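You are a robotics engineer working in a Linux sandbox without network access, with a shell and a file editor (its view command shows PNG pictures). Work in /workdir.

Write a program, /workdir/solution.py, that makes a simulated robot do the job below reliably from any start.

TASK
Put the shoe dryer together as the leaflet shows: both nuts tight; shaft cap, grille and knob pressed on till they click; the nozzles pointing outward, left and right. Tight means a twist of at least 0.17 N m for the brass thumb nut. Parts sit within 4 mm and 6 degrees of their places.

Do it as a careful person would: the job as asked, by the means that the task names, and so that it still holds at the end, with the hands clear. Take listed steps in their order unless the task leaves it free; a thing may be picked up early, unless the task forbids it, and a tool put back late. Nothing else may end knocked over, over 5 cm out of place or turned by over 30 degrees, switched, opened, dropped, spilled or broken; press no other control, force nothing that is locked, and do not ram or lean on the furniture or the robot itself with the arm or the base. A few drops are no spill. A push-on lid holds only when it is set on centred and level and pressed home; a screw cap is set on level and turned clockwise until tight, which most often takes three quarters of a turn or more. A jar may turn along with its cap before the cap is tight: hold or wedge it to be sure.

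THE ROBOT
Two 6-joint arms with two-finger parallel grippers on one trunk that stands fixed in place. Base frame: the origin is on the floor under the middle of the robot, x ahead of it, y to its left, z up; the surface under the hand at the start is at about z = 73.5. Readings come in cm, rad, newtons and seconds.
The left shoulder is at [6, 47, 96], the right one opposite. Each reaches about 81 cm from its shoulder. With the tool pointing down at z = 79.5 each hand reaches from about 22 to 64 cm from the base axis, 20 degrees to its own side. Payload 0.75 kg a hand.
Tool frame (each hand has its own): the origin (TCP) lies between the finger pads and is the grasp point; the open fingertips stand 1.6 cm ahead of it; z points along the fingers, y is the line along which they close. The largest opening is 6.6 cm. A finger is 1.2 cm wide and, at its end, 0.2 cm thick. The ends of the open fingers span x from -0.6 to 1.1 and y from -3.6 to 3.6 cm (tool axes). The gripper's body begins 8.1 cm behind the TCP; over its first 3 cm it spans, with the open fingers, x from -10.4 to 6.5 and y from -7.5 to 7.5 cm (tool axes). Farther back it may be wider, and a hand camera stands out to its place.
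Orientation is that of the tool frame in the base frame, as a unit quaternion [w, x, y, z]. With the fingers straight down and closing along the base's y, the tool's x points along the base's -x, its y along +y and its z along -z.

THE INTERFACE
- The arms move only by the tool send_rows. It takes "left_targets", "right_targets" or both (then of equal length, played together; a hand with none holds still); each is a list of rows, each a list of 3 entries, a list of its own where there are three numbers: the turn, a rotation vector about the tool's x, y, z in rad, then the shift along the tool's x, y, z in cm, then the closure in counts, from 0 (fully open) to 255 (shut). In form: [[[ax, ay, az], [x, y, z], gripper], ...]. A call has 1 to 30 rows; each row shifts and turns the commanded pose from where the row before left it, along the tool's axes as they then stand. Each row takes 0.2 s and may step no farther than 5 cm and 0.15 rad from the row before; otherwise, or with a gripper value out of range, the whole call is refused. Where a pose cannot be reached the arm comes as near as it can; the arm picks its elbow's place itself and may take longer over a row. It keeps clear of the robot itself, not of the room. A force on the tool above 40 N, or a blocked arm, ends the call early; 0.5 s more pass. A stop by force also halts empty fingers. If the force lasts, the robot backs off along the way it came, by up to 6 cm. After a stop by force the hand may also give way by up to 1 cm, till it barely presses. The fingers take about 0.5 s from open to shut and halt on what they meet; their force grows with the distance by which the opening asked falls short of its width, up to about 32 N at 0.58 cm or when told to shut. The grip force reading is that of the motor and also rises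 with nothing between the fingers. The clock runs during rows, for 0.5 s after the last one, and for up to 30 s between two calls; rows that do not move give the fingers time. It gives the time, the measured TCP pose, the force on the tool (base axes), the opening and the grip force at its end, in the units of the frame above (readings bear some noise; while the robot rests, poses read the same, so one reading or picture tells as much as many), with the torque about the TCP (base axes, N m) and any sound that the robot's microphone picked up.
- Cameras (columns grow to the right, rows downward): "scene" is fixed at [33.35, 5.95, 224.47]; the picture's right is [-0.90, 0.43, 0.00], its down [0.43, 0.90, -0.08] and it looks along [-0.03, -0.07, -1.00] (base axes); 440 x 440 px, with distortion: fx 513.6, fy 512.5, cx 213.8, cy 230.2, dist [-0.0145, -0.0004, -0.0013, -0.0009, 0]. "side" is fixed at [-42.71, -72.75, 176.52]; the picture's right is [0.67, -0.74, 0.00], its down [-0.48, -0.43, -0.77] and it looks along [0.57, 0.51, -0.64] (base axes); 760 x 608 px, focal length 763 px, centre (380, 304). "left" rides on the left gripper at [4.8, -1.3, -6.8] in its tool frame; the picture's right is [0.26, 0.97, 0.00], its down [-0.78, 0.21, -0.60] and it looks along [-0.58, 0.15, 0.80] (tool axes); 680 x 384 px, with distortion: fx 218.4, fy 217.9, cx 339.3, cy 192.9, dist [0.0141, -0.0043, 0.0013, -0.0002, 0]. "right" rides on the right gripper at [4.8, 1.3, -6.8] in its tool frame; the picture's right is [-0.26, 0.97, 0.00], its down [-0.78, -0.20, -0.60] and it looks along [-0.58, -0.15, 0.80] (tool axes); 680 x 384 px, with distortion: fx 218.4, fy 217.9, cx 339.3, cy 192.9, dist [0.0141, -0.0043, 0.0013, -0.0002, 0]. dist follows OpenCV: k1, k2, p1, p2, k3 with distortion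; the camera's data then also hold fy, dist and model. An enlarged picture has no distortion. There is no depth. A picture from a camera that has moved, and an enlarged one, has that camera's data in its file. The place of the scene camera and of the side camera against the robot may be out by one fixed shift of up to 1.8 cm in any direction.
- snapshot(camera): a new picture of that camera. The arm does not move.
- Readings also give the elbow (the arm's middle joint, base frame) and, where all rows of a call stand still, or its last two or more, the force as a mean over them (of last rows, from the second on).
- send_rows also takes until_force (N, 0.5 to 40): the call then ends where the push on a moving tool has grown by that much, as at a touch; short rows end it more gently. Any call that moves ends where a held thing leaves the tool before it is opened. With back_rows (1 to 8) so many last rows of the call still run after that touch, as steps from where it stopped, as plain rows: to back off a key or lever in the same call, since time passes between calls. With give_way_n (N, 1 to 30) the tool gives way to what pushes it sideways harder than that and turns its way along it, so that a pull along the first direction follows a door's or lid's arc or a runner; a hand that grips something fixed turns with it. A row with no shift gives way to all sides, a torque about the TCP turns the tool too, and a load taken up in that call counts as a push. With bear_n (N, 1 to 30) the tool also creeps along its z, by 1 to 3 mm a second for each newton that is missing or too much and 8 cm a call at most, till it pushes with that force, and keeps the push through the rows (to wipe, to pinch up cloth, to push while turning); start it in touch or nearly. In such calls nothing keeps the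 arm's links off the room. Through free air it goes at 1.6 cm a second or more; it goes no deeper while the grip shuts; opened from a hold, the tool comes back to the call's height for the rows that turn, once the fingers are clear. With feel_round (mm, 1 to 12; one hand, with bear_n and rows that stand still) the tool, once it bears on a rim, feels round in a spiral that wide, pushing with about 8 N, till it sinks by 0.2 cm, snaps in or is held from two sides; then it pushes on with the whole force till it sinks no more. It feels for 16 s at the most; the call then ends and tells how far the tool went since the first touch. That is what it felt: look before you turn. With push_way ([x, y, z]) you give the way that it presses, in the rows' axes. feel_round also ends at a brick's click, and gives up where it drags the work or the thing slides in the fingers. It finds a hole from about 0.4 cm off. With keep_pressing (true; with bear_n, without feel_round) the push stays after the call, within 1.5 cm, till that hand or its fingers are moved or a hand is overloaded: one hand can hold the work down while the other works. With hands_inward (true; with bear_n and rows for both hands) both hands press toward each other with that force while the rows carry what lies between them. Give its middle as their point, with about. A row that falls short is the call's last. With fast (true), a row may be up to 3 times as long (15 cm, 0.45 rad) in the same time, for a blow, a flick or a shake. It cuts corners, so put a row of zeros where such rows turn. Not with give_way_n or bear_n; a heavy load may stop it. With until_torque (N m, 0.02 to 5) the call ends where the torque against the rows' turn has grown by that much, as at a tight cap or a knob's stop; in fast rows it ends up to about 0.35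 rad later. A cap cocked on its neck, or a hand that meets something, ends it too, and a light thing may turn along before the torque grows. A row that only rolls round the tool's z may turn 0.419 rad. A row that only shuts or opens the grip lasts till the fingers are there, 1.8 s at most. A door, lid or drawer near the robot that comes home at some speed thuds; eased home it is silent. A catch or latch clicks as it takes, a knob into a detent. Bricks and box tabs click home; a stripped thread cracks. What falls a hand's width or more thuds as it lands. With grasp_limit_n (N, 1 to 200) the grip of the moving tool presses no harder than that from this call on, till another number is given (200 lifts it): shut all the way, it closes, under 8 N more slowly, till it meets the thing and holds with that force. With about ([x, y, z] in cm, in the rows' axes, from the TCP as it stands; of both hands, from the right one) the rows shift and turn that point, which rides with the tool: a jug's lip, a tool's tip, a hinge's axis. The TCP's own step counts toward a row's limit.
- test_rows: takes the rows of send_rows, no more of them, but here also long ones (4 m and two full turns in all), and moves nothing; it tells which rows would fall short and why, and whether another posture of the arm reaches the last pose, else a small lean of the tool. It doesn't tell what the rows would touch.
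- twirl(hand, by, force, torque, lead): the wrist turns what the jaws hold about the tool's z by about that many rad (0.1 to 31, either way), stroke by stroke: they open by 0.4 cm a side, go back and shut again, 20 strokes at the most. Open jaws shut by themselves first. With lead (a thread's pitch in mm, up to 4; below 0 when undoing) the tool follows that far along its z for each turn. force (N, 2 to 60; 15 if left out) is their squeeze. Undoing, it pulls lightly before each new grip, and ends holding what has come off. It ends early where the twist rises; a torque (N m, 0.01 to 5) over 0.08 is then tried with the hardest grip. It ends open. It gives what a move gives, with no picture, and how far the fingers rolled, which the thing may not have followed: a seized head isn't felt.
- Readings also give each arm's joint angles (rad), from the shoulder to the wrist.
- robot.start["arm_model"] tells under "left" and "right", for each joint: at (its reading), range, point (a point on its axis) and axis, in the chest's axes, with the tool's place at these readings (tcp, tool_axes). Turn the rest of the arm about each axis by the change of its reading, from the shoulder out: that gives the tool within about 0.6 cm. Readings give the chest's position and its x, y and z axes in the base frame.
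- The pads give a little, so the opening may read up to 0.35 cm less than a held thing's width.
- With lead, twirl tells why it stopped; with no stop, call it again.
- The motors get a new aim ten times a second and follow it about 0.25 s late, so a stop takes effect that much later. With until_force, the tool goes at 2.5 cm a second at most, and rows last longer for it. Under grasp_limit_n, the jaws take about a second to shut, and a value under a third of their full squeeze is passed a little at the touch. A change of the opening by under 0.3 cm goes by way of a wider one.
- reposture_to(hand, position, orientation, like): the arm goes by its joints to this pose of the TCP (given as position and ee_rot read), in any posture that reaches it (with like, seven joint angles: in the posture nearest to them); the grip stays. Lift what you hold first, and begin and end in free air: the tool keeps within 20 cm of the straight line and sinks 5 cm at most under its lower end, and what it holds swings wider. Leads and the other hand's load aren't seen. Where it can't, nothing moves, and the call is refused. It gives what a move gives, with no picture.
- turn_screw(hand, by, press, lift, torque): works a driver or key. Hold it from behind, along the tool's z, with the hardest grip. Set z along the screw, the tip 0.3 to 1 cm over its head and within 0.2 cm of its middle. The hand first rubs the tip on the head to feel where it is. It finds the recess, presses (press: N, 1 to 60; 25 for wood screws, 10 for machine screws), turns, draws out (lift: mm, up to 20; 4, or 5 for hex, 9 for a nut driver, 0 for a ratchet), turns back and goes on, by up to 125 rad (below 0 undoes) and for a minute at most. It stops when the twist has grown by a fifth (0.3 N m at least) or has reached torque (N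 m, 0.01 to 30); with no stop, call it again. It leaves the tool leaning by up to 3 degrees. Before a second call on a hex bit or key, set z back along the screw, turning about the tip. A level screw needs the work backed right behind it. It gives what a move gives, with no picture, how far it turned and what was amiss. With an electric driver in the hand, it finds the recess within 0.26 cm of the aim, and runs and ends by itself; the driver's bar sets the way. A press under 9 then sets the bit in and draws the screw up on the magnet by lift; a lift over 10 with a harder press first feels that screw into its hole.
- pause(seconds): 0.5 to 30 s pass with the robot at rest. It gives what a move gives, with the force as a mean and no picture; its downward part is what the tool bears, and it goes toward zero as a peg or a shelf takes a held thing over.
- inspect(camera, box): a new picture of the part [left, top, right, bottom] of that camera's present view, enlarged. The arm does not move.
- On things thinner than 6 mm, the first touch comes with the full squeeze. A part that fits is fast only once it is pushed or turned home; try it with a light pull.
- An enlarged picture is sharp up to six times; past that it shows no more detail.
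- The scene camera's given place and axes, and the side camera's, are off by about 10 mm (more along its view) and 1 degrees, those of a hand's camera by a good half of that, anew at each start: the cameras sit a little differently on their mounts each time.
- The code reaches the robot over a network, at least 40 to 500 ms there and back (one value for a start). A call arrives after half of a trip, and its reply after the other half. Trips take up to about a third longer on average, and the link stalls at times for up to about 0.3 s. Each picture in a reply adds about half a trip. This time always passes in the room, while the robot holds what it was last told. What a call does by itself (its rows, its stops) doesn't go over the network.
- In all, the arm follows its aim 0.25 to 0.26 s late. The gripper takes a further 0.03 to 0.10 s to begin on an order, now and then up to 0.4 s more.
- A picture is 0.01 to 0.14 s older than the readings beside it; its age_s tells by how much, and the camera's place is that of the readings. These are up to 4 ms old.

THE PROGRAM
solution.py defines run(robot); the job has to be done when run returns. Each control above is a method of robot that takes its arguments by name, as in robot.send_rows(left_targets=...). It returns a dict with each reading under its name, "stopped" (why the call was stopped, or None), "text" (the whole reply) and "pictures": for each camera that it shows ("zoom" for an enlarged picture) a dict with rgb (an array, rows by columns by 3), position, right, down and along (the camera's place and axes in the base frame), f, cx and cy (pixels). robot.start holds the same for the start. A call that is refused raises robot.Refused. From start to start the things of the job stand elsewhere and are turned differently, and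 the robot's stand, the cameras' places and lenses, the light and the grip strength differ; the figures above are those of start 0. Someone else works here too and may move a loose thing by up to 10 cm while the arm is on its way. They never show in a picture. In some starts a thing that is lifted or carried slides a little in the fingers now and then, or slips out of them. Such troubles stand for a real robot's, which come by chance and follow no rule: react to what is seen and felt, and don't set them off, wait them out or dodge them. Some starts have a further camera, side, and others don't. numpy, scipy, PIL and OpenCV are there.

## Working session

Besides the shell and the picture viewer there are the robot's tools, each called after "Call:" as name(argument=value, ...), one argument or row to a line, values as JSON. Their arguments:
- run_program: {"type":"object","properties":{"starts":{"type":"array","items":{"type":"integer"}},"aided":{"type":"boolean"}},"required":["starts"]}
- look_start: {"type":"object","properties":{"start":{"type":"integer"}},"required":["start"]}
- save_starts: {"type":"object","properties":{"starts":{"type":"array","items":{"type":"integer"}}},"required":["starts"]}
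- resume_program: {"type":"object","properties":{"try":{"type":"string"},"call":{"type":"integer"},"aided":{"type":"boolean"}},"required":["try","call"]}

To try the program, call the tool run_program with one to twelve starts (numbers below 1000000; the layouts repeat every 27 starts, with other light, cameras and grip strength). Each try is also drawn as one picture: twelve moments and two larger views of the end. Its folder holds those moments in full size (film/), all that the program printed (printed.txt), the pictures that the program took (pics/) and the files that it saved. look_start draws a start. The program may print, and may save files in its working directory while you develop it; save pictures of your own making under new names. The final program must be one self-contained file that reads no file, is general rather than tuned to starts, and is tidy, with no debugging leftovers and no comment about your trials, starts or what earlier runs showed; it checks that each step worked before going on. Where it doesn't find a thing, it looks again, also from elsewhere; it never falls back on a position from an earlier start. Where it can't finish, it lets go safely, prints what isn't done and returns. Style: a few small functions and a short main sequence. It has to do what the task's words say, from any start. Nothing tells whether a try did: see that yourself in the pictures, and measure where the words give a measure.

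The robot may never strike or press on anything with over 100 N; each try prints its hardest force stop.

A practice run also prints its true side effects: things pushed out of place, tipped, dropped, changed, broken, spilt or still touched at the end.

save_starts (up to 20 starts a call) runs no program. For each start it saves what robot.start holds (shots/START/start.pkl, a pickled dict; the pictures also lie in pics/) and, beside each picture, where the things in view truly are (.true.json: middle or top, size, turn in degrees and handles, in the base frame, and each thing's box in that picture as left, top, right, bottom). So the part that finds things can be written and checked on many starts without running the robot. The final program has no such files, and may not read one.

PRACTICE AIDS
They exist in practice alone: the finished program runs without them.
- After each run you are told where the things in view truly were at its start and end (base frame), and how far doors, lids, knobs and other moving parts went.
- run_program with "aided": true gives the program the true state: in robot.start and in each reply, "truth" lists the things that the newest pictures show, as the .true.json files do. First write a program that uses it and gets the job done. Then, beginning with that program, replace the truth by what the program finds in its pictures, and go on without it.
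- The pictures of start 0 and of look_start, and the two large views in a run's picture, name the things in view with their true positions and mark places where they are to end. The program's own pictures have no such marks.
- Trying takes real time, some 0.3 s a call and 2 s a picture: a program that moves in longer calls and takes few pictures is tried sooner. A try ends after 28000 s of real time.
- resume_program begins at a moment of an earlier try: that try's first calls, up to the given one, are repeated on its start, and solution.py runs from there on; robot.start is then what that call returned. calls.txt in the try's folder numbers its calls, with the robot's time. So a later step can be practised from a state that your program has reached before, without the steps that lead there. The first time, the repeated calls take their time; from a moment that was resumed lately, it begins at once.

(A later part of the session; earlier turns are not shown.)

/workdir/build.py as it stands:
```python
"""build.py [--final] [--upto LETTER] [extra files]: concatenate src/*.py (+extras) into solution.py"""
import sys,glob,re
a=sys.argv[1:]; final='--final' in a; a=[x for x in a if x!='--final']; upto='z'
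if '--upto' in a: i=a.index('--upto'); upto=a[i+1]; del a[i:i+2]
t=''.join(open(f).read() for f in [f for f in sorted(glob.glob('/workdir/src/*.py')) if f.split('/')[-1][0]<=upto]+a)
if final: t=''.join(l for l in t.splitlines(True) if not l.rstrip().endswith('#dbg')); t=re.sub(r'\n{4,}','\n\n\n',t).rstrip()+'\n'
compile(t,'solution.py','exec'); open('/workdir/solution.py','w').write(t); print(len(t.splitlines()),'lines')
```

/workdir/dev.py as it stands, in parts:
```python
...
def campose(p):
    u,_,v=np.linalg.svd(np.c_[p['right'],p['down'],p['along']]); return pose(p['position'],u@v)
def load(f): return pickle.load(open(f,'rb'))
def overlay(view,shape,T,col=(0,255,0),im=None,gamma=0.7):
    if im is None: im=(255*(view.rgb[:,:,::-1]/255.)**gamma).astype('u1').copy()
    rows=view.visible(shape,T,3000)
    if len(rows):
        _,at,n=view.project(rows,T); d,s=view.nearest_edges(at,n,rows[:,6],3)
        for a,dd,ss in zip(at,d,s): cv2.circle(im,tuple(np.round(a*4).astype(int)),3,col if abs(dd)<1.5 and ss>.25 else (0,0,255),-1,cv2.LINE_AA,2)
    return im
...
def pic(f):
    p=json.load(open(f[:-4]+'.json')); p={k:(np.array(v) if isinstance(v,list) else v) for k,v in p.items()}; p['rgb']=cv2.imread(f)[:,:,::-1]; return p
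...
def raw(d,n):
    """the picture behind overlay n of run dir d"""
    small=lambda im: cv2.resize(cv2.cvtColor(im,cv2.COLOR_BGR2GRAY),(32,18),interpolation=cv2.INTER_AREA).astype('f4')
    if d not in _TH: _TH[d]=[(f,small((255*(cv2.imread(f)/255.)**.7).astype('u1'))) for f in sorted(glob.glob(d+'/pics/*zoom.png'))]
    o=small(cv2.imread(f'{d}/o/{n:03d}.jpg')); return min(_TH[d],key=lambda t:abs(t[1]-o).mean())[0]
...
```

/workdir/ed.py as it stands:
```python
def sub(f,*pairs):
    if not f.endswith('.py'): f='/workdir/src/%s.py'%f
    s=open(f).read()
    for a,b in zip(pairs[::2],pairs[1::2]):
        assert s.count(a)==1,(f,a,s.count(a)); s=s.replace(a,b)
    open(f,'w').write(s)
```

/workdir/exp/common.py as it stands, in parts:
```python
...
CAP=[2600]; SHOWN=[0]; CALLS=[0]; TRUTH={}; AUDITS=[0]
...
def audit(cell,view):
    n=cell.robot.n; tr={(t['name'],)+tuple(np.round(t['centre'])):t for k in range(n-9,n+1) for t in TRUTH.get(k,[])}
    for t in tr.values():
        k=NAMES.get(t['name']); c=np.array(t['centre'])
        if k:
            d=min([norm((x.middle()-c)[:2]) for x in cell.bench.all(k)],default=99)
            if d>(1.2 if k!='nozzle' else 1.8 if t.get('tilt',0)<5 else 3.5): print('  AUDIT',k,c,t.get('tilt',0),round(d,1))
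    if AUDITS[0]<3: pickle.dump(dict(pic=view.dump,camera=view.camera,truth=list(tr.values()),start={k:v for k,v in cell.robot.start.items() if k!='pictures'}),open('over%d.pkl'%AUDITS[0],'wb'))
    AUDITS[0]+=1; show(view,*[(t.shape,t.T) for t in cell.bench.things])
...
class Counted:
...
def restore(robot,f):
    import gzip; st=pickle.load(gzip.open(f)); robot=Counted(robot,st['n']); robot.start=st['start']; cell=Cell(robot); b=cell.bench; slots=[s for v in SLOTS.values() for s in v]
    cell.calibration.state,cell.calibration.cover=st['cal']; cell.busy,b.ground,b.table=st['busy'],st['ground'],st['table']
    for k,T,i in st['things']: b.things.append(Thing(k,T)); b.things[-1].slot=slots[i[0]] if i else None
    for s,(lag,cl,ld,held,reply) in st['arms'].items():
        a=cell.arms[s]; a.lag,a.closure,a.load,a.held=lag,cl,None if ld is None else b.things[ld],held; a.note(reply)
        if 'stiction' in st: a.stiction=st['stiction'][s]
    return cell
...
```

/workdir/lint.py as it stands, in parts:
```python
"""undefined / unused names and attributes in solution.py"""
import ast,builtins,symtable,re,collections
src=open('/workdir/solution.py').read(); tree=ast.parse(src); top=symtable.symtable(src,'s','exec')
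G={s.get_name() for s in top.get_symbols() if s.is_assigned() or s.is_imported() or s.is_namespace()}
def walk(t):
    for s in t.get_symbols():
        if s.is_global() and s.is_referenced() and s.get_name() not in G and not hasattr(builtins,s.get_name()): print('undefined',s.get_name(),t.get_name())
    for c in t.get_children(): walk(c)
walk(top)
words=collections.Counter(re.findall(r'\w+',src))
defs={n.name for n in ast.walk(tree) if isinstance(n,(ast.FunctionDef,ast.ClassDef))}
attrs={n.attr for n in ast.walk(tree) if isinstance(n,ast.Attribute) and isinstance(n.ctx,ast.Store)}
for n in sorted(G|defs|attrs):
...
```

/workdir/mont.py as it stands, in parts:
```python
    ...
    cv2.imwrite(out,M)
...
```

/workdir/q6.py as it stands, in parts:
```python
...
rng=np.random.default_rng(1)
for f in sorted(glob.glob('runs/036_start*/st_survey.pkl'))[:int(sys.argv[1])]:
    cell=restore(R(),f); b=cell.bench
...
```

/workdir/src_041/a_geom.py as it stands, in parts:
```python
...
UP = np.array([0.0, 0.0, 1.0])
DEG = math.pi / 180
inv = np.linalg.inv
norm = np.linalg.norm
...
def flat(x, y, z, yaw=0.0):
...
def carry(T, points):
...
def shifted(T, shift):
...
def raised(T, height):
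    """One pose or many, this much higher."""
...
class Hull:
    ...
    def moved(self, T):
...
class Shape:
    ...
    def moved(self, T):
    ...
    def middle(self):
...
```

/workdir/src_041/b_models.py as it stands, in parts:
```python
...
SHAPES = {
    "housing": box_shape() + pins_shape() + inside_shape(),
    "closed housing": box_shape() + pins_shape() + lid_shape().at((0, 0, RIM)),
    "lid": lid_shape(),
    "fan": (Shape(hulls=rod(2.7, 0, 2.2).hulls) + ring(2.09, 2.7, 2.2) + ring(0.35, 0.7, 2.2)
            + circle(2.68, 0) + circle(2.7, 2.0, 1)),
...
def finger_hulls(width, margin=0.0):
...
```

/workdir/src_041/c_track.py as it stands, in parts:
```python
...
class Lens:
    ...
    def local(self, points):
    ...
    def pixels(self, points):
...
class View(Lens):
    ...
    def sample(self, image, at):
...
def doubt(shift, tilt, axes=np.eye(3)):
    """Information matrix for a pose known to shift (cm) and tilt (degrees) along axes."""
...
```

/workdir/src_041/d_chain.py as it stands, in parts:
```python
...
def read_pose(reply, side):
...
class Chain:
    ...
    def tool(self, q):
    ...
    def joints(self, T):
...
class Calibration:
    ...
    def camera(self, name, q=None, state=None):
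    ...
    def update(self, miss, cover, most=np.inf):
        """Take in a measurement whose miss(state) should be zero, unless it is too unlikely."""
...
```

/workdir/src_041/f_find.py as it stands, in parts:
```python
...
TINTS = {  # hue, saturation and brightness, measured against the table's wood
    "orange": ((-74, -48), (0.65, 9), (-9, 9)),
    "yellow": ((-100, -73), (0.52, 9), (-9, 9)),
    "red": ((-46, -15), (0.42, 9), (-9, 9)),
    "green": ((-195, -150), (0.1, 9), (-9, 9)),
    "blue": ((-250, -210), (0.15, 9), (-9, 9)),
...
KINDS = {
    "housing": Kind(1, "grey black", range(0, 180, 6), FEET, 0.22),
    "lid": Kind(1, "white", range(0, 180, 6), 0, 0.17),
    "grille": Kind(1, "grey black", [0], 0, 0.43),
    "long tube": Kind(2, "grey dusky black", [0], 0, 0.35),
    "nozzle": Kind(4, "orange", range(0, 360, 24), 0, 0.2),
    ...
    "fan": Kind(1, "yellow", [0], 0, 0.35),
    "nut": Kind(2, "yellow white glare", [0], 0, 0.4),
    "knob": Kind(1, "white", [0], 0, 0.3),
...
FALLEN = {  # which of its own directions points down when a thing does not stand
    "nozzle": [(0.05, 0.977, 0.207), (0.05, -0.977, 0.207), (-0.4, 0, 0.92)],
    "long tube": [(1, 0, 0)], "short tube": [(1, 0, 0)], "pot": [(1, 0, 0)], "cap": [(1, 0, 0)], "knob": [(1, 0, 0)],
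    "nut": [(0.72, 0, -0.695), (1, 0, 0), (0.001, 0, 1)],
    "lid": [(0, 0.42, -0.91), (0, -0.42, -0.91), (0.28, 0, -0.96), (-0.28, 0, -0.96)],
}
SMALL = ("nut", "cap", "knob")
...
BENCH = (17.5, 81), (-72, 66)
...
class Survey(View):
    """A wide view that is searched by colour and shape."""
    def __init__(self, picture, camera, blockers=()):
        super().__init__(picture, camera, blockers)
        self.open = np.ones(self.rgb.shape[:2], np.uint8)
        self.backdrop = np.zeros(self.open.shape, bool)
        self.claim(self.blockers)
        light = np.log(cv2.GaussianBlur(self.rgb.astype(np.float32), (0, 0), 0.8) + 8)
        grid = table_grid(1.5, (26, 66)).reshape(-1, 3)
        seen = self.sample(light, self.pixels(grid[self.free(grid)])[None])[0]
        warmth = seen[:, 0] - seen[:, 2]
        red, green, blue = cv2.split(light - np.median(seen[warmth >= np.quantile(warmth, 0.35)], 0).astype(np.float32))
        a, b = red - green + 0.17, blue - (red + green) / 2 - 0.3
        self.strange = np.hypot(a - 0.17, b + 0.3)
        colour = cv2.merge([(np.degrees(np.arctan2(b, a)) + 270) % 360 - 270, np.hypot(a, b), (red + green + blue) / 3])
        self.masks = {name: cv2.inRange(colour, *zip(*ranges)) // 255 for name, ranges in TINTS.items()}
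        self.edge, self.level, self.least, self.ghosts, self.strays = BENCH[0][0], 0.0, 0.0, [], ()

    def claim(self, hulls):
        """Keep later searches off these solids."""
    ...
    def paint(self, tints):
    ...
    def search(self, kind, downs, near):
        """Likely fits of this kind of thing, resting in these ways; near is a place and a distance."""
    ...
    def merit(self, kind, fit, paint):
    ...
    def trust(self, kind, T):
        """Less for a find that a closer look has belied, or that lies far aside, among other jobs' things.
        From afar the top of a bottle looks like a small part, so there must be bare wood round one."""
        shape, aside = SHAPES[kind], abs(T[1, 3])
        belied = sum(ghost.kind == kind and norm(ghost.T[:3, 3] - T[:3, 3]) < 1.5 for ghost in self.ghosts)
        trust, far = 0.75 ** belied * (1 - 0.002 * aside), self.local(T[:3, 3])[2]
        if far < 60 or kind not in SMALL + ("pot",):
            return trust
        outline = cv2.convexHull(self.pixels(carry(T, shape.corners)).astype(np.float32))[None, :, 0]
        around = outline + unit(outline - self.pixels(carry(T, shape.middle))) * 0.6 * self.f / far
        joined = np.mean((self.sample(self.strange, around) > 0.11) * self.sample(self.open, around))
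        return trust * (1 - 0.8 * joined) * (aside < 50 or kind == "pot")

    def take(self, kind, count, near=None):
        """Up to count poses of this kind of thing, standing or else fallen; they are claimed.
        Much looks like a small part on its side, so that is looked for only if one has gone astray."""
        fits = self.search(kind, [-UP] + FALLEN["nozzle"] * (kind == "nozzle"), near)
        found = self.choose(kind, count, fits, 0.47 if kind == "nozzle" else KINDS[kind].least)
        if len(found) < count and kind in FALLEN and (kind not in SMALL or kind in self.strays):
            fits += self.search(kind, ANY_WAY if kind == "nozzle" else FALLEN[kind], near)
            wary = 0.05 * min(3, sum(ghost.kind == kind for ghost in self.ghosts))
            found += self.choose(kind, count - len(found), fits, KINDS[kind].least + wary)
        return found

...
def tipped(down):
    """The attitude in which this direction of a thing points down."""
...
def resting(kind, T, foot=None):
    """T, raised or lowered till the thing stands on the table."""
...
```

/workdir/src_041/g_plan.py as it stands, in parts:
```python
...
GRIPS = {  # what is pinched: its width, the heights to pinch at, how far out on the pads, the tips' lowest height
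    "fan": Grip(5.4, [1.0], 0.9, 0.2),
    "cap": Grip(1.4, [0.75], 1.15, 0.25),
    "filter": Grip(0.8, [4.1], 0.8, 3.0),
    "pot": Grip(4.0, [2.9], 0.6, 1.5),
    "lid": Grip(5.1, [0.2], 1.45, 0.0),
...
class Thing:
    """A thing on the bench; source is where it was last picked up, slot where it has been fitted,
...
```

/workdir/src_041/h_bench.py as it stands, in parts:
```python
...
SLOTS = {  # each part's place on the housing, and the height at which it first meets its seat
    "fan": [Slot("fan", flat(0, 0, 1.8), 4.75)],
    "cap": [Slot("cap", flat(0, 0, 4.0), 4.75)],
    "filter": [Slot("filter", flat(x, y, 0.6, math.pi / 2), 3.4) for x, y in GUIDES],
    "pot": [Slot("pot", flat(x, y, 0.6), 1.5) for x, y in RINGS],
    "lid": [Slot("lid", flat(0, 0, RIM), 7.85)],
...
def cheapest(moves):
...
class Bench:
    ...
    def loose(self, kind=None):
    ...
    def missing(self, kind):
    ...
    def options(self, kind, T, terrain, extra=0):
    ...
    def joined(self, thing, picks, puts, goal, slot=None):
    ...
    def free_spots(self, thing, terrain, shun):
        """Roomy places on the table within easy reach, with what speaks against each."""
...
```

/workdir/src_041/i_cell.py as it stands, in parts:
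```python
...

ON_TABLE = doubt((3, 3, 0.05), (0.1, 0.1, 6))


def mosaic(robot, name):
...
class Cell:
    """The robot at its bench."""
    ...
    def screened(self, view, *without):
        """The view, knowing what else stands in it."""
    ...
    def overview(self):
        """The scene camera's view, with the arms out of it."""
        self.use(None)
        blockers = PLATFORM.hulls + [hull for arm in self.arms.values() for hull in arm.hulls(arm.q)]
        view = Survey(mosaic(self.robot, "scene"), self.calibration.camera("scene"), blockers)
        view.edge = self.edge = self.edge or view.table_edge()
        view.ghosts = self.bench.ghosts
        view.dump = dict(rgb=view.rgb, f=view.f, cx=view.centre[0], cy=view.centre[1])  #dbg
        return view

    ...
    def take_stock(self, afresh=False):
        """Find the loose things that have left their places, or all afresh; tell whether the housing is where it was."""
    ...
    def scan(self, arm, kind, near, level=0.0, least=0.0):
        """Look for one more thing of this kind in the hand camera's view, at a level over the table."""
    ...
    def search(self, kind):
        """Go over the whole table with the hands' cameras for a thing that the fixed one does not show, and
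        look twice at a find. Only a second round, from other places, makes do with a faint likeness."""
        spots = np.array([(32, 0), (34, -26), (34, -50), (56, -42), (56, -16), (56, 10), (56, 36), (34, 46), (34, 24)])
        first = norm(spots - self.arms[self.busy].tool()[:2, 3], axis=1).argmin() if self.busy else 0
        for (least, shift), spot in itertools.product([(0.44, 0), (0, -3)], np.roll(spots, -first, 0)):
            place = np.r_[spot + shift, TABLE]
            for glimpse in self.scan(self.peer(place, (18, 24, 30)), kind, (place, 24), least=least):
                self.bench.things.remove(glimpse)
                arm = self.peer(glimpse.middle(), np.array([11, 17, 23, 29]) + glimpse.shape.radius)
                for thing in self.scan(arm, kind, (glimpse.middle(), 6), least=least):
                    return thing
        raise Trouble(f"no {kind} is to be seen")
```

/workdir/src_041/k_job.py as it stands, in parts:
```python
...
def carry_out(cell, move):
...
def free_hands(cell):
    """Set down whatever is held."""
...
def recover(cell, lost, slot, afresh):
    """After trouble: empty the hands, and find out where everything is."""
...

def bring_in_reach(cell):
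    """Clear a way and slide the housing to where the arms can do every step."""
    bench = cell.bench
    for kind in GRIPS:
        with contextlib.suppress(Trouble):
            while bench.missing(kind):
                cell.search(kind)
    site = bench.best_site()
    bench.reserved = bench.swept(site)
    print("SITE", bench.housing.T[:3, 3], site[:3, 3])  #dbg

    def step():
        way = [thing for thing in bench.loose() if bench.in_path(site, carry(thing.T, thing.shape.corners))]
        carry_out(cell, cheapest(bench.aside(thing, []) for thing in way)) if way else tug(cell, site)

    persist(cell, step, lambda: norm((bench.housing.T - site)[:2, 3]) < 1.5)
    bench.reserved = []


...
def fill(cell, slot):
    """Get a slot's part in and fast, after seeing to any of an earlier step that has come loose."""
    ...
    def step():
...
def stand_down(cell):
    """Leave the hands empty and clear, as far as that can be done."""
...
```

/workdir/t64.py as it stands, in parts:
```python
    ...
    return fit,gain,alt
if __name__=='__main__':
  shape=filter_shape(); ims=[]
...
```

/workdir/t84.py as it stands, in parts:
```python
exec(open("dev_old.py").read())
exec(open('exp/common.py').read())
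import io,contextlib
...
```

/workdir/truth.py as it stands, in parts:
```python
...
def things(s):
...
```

```bash
cd /workdir && cat > t91.py <<'E'
exec(open("dev.py").read())
exec(open('exp/common.py').read())
class R:
    start=None; Refused=Exception
def show(*a): pass
def handview(cell,d,n,kind=None):
    p=pic(f'{d}/pics/{n:03d}_zoom.png'); C=campose(p); best=None
    for side,arm in cell.arms.items():
        st=cell.robot.start; M=inv(read_pose(st,side))@campose(st['pictures'][side])
        yield side,p,arm,arm.chain.joints(C@inv(M))
def mkview(cell,d,n,side):
    for s,p,arm,q in handview(cell,d,n):
        if s==side:
            arm.q=q; v=Survey(p,arm.camera(),[h.moved(arm.tool()) for h in finger_hulls(6.6,.1)]); return v
def report(v,near,name):
    v.strays={'nut'}; paint=v.paint(KINDS['nut'].tints)
    fits=v.search('nut',[-UP]+FALLEN['nut'],near)
    fits=sorted(fits,key=lambda f:-f.score)
    for f in fits[:6]:
        share=v.sample(paint,v.pixels(carry(f.T,SHAPES['nut'].body))[None]).mean()
        print(name,'score %.2f n %d share %.2f merit %.2f'%(f.score,f.count,share,v.merit('nut',f,paint)),carry(f.T,SHAPES['nut'].middle),f.T[:3,2])
    u,w=v.pixels(np.r_[near[0][:2],74.7]).astype(int); r=int(2.5*v.f/v.local(np.r_[near[0][:2],74.7])[2])
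    ims=[v.rgb[:,:,::-1],cv2.cvtColor((paint*255).astype('u1'),cv2.COLOR_GRAY2BGR),overlay(v,SHAPES['nut'],fits[0].T) if fits else v.rgb]
    return np.hstack([cv2.resize(i[max(0,w-r):w+r,max(0,u-r):u+r],(300,300),interpolation=cv2.INTER_CUBIC) for i in ims])
if __name__=='__main__':
    d='runs/041_start1012'; cell=restore(R(),d+'/st_survey.pkl'); b=cell.bench
    b.things=[t for t in b.things if not(t.kind=='nut' and t.T[1,3]<4)]; out=[]
    v=cell.screened(mkview(cell,d,54,'right')); v.claim(v.blockers); out.append(report(v,(np.array([32.5,5.5,0]),3),'o9'))
    o=load(d+'/over1.pkl'); v=cell.screened(Survey(o['pic'],o['camera'])); v.claim(v.blockers); out.append(report(v,(np.array([32.5,5.5,0]),3),'over'))
    b.things=[Thing('closed housing',flat(33.9,7.6,73.7,-math.pi/2))]
    v=cell.screened(mkview(cell,d,759,'left')); v.claim(v.blockers); out.append(report(v,(np.array([24.5,5.5,0]),3),'o192'))
    cv2.imwrite('v/a.png',np.vstack(out))
E
grep -B2 "o192" runs/041_start1012/log.txt; rm -f v/a.png; python t91.py
```

```text
     [o191] c757
  travel left [22.7   5.58 87.11] risk 0.3 7
     [o192] c759Traceback (most recent call last):
  File "/workdir/t91.py", line 28, in <module>
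    v=cell.screened(mkview(cell,d,54,'right')); v.claim(v.blockers); out.append(report(v,(np.array([32.5,5.5,0]),3),'o9'))
                    ~~~~~~^^^^^^^^^^^^^^^^^^^
  File "/workdir/t91.py", line 12, in mkview
    for s,p,arm,q in handview(cell,d,n):
                     ~~~~~~~~^^^^^^^^^^
  File "/workdir/t91.py", line 7, in handview
    p=pic(f'{d}/pics/{n:03d}_zoom.png'); C=campose(p); best=None
  File "<string>", line 28, in pic
FileNotFoundError: [Errno 2] No such file or directory: 'runs/041_start1012/pics/054_zoom.json'
```

View /workdir/v/a.png

```text
The path /workdir/v/a.png does not exist. Please provide a valid path.
```

```bash
cd /workdir && ls runs/041_start1012/pics | grep png | sed -n '20,50p' | tr '\n' ' '; python - <<'E'
exec(open("dev.py").read())
for n in 9,191,192: print(raw('runs/041_start1012',n))
print(open(raw('runs/041_start1012',9)[:-4]+'.json').read()[:600])
E
```

```text
033_zoom.png 035_zoom.png 039_zoom.png 040_zoom.png 041_zoom.png 042_zoom.png 043_zoom.png 044_zoom.png 045_zoom.png 046_zoom.png 047_zoom.png 051_zoom.png 053_zoom.png 061_zoom.png 068_zoom.png 072_zoom.png 073_zoom.png 074_zoom.png 075_zoom.png 076_zoom.png 077_zoom.png 078_zoom.png 079_zoom.png 080_zoom.png 084_zoom.png 086_zoom.png 094_zoom.png 097_zoom.png 1000_zoom.png 1002_zoom.png 1005_zoom.png runs/041_start1012/pics/068_zoom.png
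runs/041_start1012/pics/812_zoom.png
runs/041_start1012/pics/814_zoom.png
{"position": [24.36, 0.05, 103.46], "right": [0.2705, 0.9596, -0.0768], "down": [0.7676, -0.1668, 0.6189], "along": [0.5811, -0.2263, -0.7817], "f": 218.1, "cx": 338.8, "cy": 194.2, "age_s": 0.066}
```

```bash
cd /workdir && sed -i 's/mkview(cell,d,54,/mkview(cell,d,68,/; s/mkview(cell,d,759,/mkview(cell,d,814,/' t91.py && rm -f v/a.png; python t91.py
```

```text
o9 score 0.77 n 123 share 0.06 merit 0.06 [33.01  9.22 74.28] [-0. -0.  1.]
o9 score 0.49 n 172 share 0.54 merit 0.37 [33.59  5.4  74.28] [ 0.  0. -1.]
o9 score 0.49 n 172 share 0.43 merit 0.30 [33.59  5.4  74.28] [ 0. -0. -1.]
o9 score 0.49 n 172 share 0.40 merit 0.27 [33.6   5.41 74.28] [ 0.  0. -1.]
o9 score 0.48 n 172 share 0.39 merit 0.27 [33.6   5.41 74.28] [ 0.  0. -1.]
o9 score 0.48 n 172 share 0.24 merit 0.16 [33.61  5.41 74.28] [-0. -0. -1.]
over score 0.46 n 176 share 0.64 merit 0.42 [32.7   5.68 74.69] [ 0.83 -0.55  0.  ]
over score 0.34 n 162 share 0.59 merit 0.28 [33.07  5.34 74.44] [-0.16  0.7   0.69]
over score 0.34 n 164 share 0.70 merit 0.33 [33.05  5.38 74.44] [-0.59  0.41  0.69]
over score 0.33 n 168 share 0.87 merit 0.33 [32.97  5.7  74.69] [-0.91  0.41  0.  ]
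over score 0.30 n 158 share 0.62 merit 0.26 [32.88  5.13 74.44] [0.27 0.67 0.69]
over score 0.30 n 174 share 0.65 merit 0.27 [32.74  5.54 74.28] [ 0.  0. -1.]
o192 score 0.44 n 146 share 0.53 merit 0.26 [25.23  5.32 74.28] [ 0. -0.  1.]
o192 score 0.43 n 156 share 0.69 merit 0.42 [25.75  5.49 74.28] [ 0.  0. -1.]
o192 score 0.43 n 156 share 0.76 merit 0.42 [25.75  5.49 74.28] [-0.  0. -1.]
o192 score 0.42 n 156 share 0.68 merit 0.41 [25.75  5.5  74.28] [-0.  0. -1.]
o192 score 0.40 n 149 share 0.76 merit 0.40 [25.7   5.34 74.69] [-1.  0. -0.]
o192 score 0.38 n 165 share 0.78 merit 0.37 [25.07  5.31 74.69] [ 1.    0.07 -0.  ]
```

View /workdir/v/a.png

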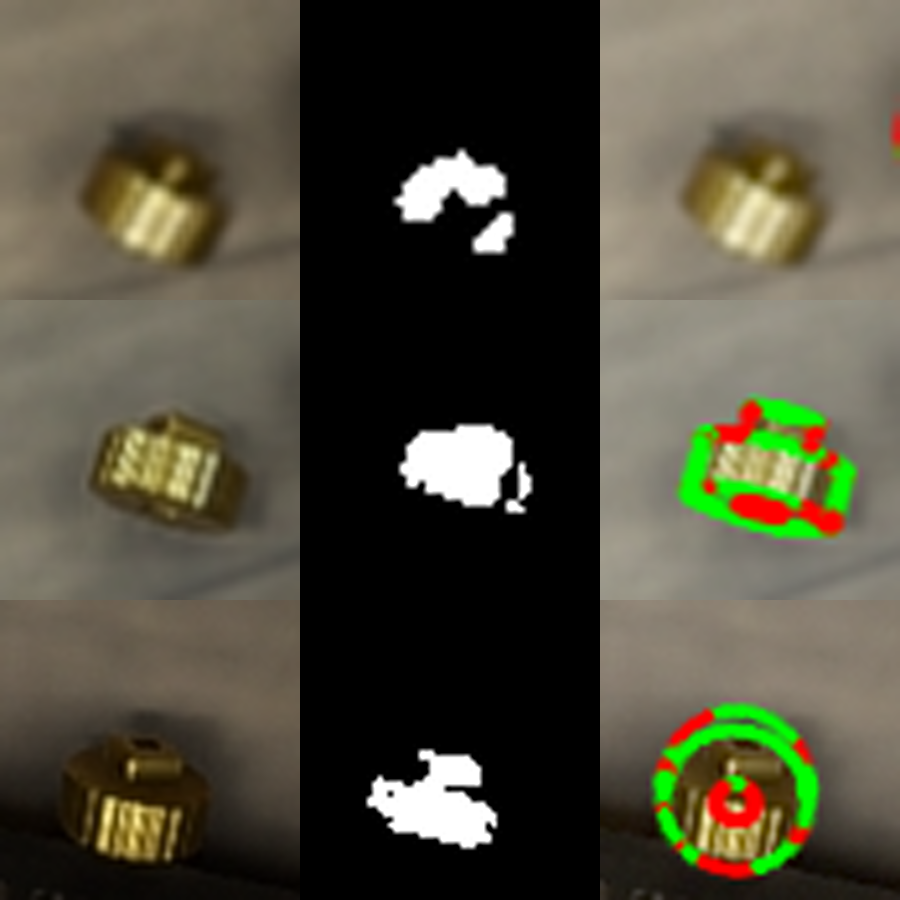

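```bash
cd /workdir && ls -t exp | head -20 | tr '\n' ' '; cat exp/full.py; cat $(grep -l "nut" exp/*drop*.py 2>/dev/null | head -1) | head -40; cat > t92.py <<'E'
__name__='x'
exec(open("t91.py").read())
d='runs/041_start1012'; cell=restore(R(),d+'/st_survey.pkl'); b=cell.bench
o=load(d+'/over1.pkl')
for extra in [{}, {'brass':((-100,-62),(0.5,9),(-9,-0.1))}, {'brass':((-100,-62),(0.45,9),(-9,-0.1)),'gl':((-105,-73),(0.36,9),(0.1,9))}, {'brass':((-105,-68),(0.42,9),(-9,9))}]:
    TINTS.update(extra); KINDS['nut']=KINDS['nut']._replace(tints='yellow white glare '+' '.join(extra))
    out=[]
    for v,c in (mkview(cell,d,68,'right'),(33.4,5.4,74.7)),(Survey(o['pic'],o['camera']),(32.7,5.68,74.7)),(mkview(cell,d,814,'left'),(25.3,5.35,74.7)):
        u,w=v.pixels(np.array(c)).astype(int); r=int(2.2*v.f/v.local(np.array(c))[2]); p=v.paint(KINDS['nut'].tints)
        im=v.rgb[:,:,::-1].copy(); im[p>0]=im[p>0]//2+np.array([127,0,127],'u1')
        out.append(cv2.resize(im[max(0,w-r):w+r,max(0,u-r):u+r],(200,200)))
        if v.size[0]>1000: whole=cv2.resize(im[300:1100],(330,200),interpolation=cv2.INTER_AREA)
    PAR.setdefault('o',[]).append(np.hstack(out+[whole]))
cv2.imwrite('v/a.png',np.vstack(PAR['o']))
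E
rm -f v/a.png; python t92.py
```

```text
flip.py common.py nuts.py inj2.py inj.py on.py e10.py e9.py full.py body.py r.py e8.py e7.py e6.py e5.py e4.py e3.py e2.py e1.py import time
T0=time.time(); _run=run
@logged
def run(robot): _run(Counted(robot))
```

View /workdir/v/a.png

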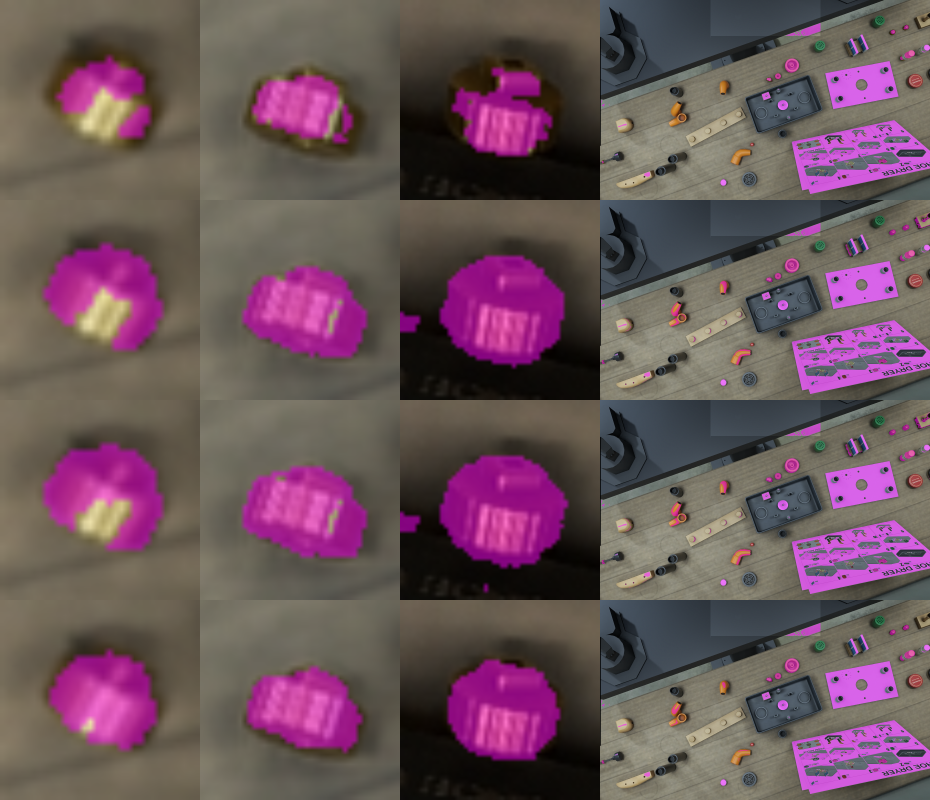

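```bash
cd /workdir && cat > e91.py <<'E'
from ed import sub
sub('f_find','''    "red": ((-46''','''    "brass": ((-105, -68), (0.43, 9), (-9, 9)),
    "red": ((-46''','"yellow white glare"','"brass white glare"',
'''        trust, far = 0.75 ** belied * (1 - 0.002 * aside), self.local(T[:3, 3])[2]
        if far < 60 or kind not in SMALL + ("pot",):
            return trust
''','''        trust, far = 0.75 ** belied * (1 - 0.002 * aside), self.local(T[:3, 3])[2]
        if kind not in SMALL + ("pot",):
            return trust
        if far < 60:
            return trust * (aside < 58 or kind == "pot")
''',
'''wary = 0.05 * min(3, sum(ghost.kind == kind for ghost in self.ghosts))''',
'''wary = self.wariness * min(3, sum(ghost.kind == kind for ghost in self.ghosts))''',
'''        self.edge, self.level, self.least, self.ghosts, self.strays = BENCH[0][0], 0.0, 0.0, [], ()
''','''        self.edge, self.level, self.least, self.wariness = BENCH[0][0], 0.0, 0.0, 0.0
        self.ghosts, self.strays = [], ()
''')
sub('i_cell','''        view.ghosts = self.bench.ghosts
''','''        view.ghosts, view.wariness = self.bench.ghosts, 0.05
''',
'''                for thing in self.scan(arm, kind, (glimpse.middle(), 6), least=least):
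                    return thing
''','''                for thing in self.scan(arm, kind, (glimpse.middle(), min(6, 1 + glimpse.shape.radius))):
                    if norm(thing.middle() - glimpse.middle()) < 1.2 + thing.shape.radius:
                        return thing
                    self.bench.things.remove(thing)
''')
E
grep -n "strays" src/*.py; cat exp/inj.py | head -40; cat exp/flip.py | head -30
```

```text
src/f_find.py:68:        self.edge, self.level, self.least, self.ghosts, self.strays = BENCH[0][0], 0.0, 0.0, [], ()
src/f_find.py:191:        if len(found) < count and kind in FALLEN and (kind not in SMALL or kind in self.strays):
src/h_bench.py:43:        self.chains, self.things, self.reserved, self.failed, self.ghosts, self.strays = chains, [], [], [], [], set()
src/i_cell.py:261:        view.ghosts, view.strays = self.bench.ghosts, self.bench.strays
src/k_job.py:35:    bench.strays.add(thing.kind)
import time
T0=time.time()
def last_truth(name):
    for n in sorted(TRUTH,reverse=True):
        for t in TRUTH[n]:
            if t['name']==name: return n,np.array(t['centre']),t.get('tilt',0),t.get('yaw')
DROPS=[]
_travel=Cell.travel
def travel(self,arm,T):
    if not (arm.load and DROPS and arm.load.kind==DROPS[0][0]): return _travel(self,arm,T)
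    kind,part=DROPS.pop(0); follow=arm.follow
    arm.follow=lambda path,**o: follow(path[:max(1,round(part*len(path)))],**o)
    try: _travel(self,arm,T)
    finally: del arm.follow
    thing,arm.load=arm.load,None
    print('INJECT',kind,part,thing.middle())
    arm.grip(6.6); arm.grip(0)
    raise Trouble(f"the {kind} is not in the fingers",thing)
Cell.travel=travel
_recover=recover
def recover(cell,lost,slot):
    _recover(cell,lost,slot)
    print('TRUE lid',last_truth('dryer lid'),[(t.middle(),round(angle_between(t.T[:3,2],UP)/DEG,1),round(yaw_of(t.T)/DEG)) for t in cell.bench.all('lid')])
@logged
def run(robot):
    global STUB_COST
    cell=Cell(Counted(robot)); cell.start(); bring_in_reach(cell)
    for k in ('fan','cap','filter','pot'): del SLOTS[k]
    if START in (74,78): STUB_COST=-8; drawbacks.cache_clear()
    else: DROPS.extend(('lid',p) for p in {65:(0.5,0.6),67:(0.45,0.7,0.8),57:(0.6,0.5,0.9),61:(0.7,1.0)}[START])
    try: fill(cell,SLOTS['lid'][0])
    finally: stand_down(cell)
import time
T0=time.time(); CAP[0]=650
def flip(cell,nut):
    b=cell.bench
    for down in (1,0,0),(0.001,0,1):
        terrain=b.terrain(nut); picks=b.options('nut',nut.T,terrain); moves=[]
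        for against,place in itertools.islice(b.free_spots(nut,terrain,()),6):
            for a in range(0,360,45):
                T=resting('nut',shifted(flat(0,0,0,a*DEG)@tipped(down),place),0)
                puts={s:c for s,(c,_) in b.options('nut',T,terrain).items()}
                moves.append(b.joined(nut,picks,puts,T))
        carry_out(cell,cheapest(moves))
def tighten(cell,nut): nut.fast=True
@logged
def run(robot):
    cell=Cell(Counted(robot)); cell.start()
    for k in ('fan','cap','filter','pot','lid'): del SLOTS[k]
    try:
        cell.bench.things=[t for t in cell.bench.things if t.kind!='knob']; print('SEARCHED',cell.search('knob').T[:3,3])
        for nut in cell.bench.loose('nut'):
            try: flip(cell,nut)
            except Trouble as t: print('INJECT FAILED',t)
            print('INJECT',nut.T[:3,2]); free_hands(cell); nut.T=raised(nut.T,3); recover(cell,[nut],None,False)
        for slot in SLOTS['nut']: fill(cell,slot)
    finally: stand_down(cell)
```

```bash
cd /workdir && cat > e91.py <<'E'
from ed import sub
sub('f_find','''    "red": ((-46''','''    "brass": ((-105, -68), (0.43, 9), (-9, 9)),
    "red": ((-46''','"yellow white glare"','"brass white glare"',
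'''        if far < 60 or kind not in SMALL + ("pot",):
            return trust
''','''        if far < 60 or kind not in SMALL + ("pot",):
            return trust * (aside < 58 or kind not in SMALL)
''',
'''        Much looks like a small part on its side, so that is looked for only if one has gone astray."""''',
'''        Much looks like a small part on its side, so that is looked for only if one has gone astray.
        False finds raise the bar for fallen things, unless the caller has set it."""''',
'''wary = 0.05 * min(3, sum(ghost.kind == kind for ghost in self.ghosts))''',
'''wary = -0.03 if self.least else 0.05 * min(3, sum(ghost.kind == kind for ghost in self.ghosts))''')
sub('i_cell','''[(0.44, 0), (0, -3)]''','''[(0.44, 0), (FAINT, -3)]''',
'''ON_TABLE = doubt((3, 3, 0.05), (0.1, 0.1, 6))
''','''ON_TABLE = doubt((3, 3, 0.05), (0.1, 0.1, 6))
FAINT = 0.2
''',
'''        look twice at a find. Only a second round, from other places, makes do with a faint likeness."""''',
'''        take a find if a second look shows it in the same place. Only a second round makes do with a faint likeness."""''',
'''                for thing in self.scan(arm, kind, (glimpse.middle(), 6), least=least):
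                    return thing
''','''                for thing in self.scan(arm, kind, (glimpse.middle(), min(6, 1.5 + glimpse.shape.radius)), least=FAINT):
                    if norm(thing.middle() - glimpse.middle()) < 1 + thing.shape.radius:
                        return thing
                    self.bench.things.remove(thing)
''')
sub('k_job','''def bring_in_reach(cell):
    """Clear a way and slide the housing to where the arms can do every step."""
    bench = cell.bench
    for kind in GRIPS:
        with contextlib.suppress(Trouble):
            while bench.missing(kind):
                cell.search(kind)
''','''def round_up(cell, kinds):
    """Search for the parts of these kinds whose places are not known."""
    for kind in kinds:
        with contextlib.suppress(Trouble):
            while cell.bench.missing(kind):
                cell.search(kind)


def bring_in_reach(cell):
    """Clear a way and slide the housing to where the arms can do every step."""
    bench = cell.bench
    round_up(cell, GRIPS)
''','''    def step():
        way = [''','''    def step():
        round_up(cell, bench.strays)
        way = [''')
E
python e91.py; cat > exp/lie.py <<'E'
import time
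T0=time.time(); CAP[0]=480
def lay(cell,nut,a0):
    b=cell.bench
    terrain=b.terrain(nut); picks=b.options('nut',nut.T,terrain); moves=[]
    for against,place in itertools.islice(b.free_spots(nut,terrain,()),6):
        for a in range(a0,360,45):
            T=resting('nut',shifted(flat(0,0,0,a*DEG)@tipped((1,0,0)),place),0)
            puts={s:c for s,(c,_) in b.options('nut',T,terrain).items()}
            moves.append(b.joined(nut,picks,puts,T))
    carry_out(cell,cheapest(moves))
def tighten(cell,nut): nut.fast=True
@logged
def run(robot):
    cell=Cell(Counted(robot)); cell.start(); b=cell.bench
    for k in ('fan','cap','filter','pot','lid'): del SLOTS[k]
    try:
        for k,nut in enumerate(b.loose('nut')):
            try: lay(cell,nut,20*k)
            except Trouble as t: print('INJECT FAILED',t)
            print('INJECT',nut.middle(),nut.T[:3,2]); free_hands(cell); nut.T=raised(nut.T,3)
            if k: b.things.remove(nut); cell.take_stock()
            else: recover(cell,[nut],None,False)
        bring_in_reach(cell)
        for slot in SLOTS['nut']: fill(cell,slot)
        print('ALL OK')
    finally: stand_down(cell)
E
python build.py exp/common.py exp/lie.py && python lint.py
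```

```text
2759 lines
unused START
unused brief
unused restore
```

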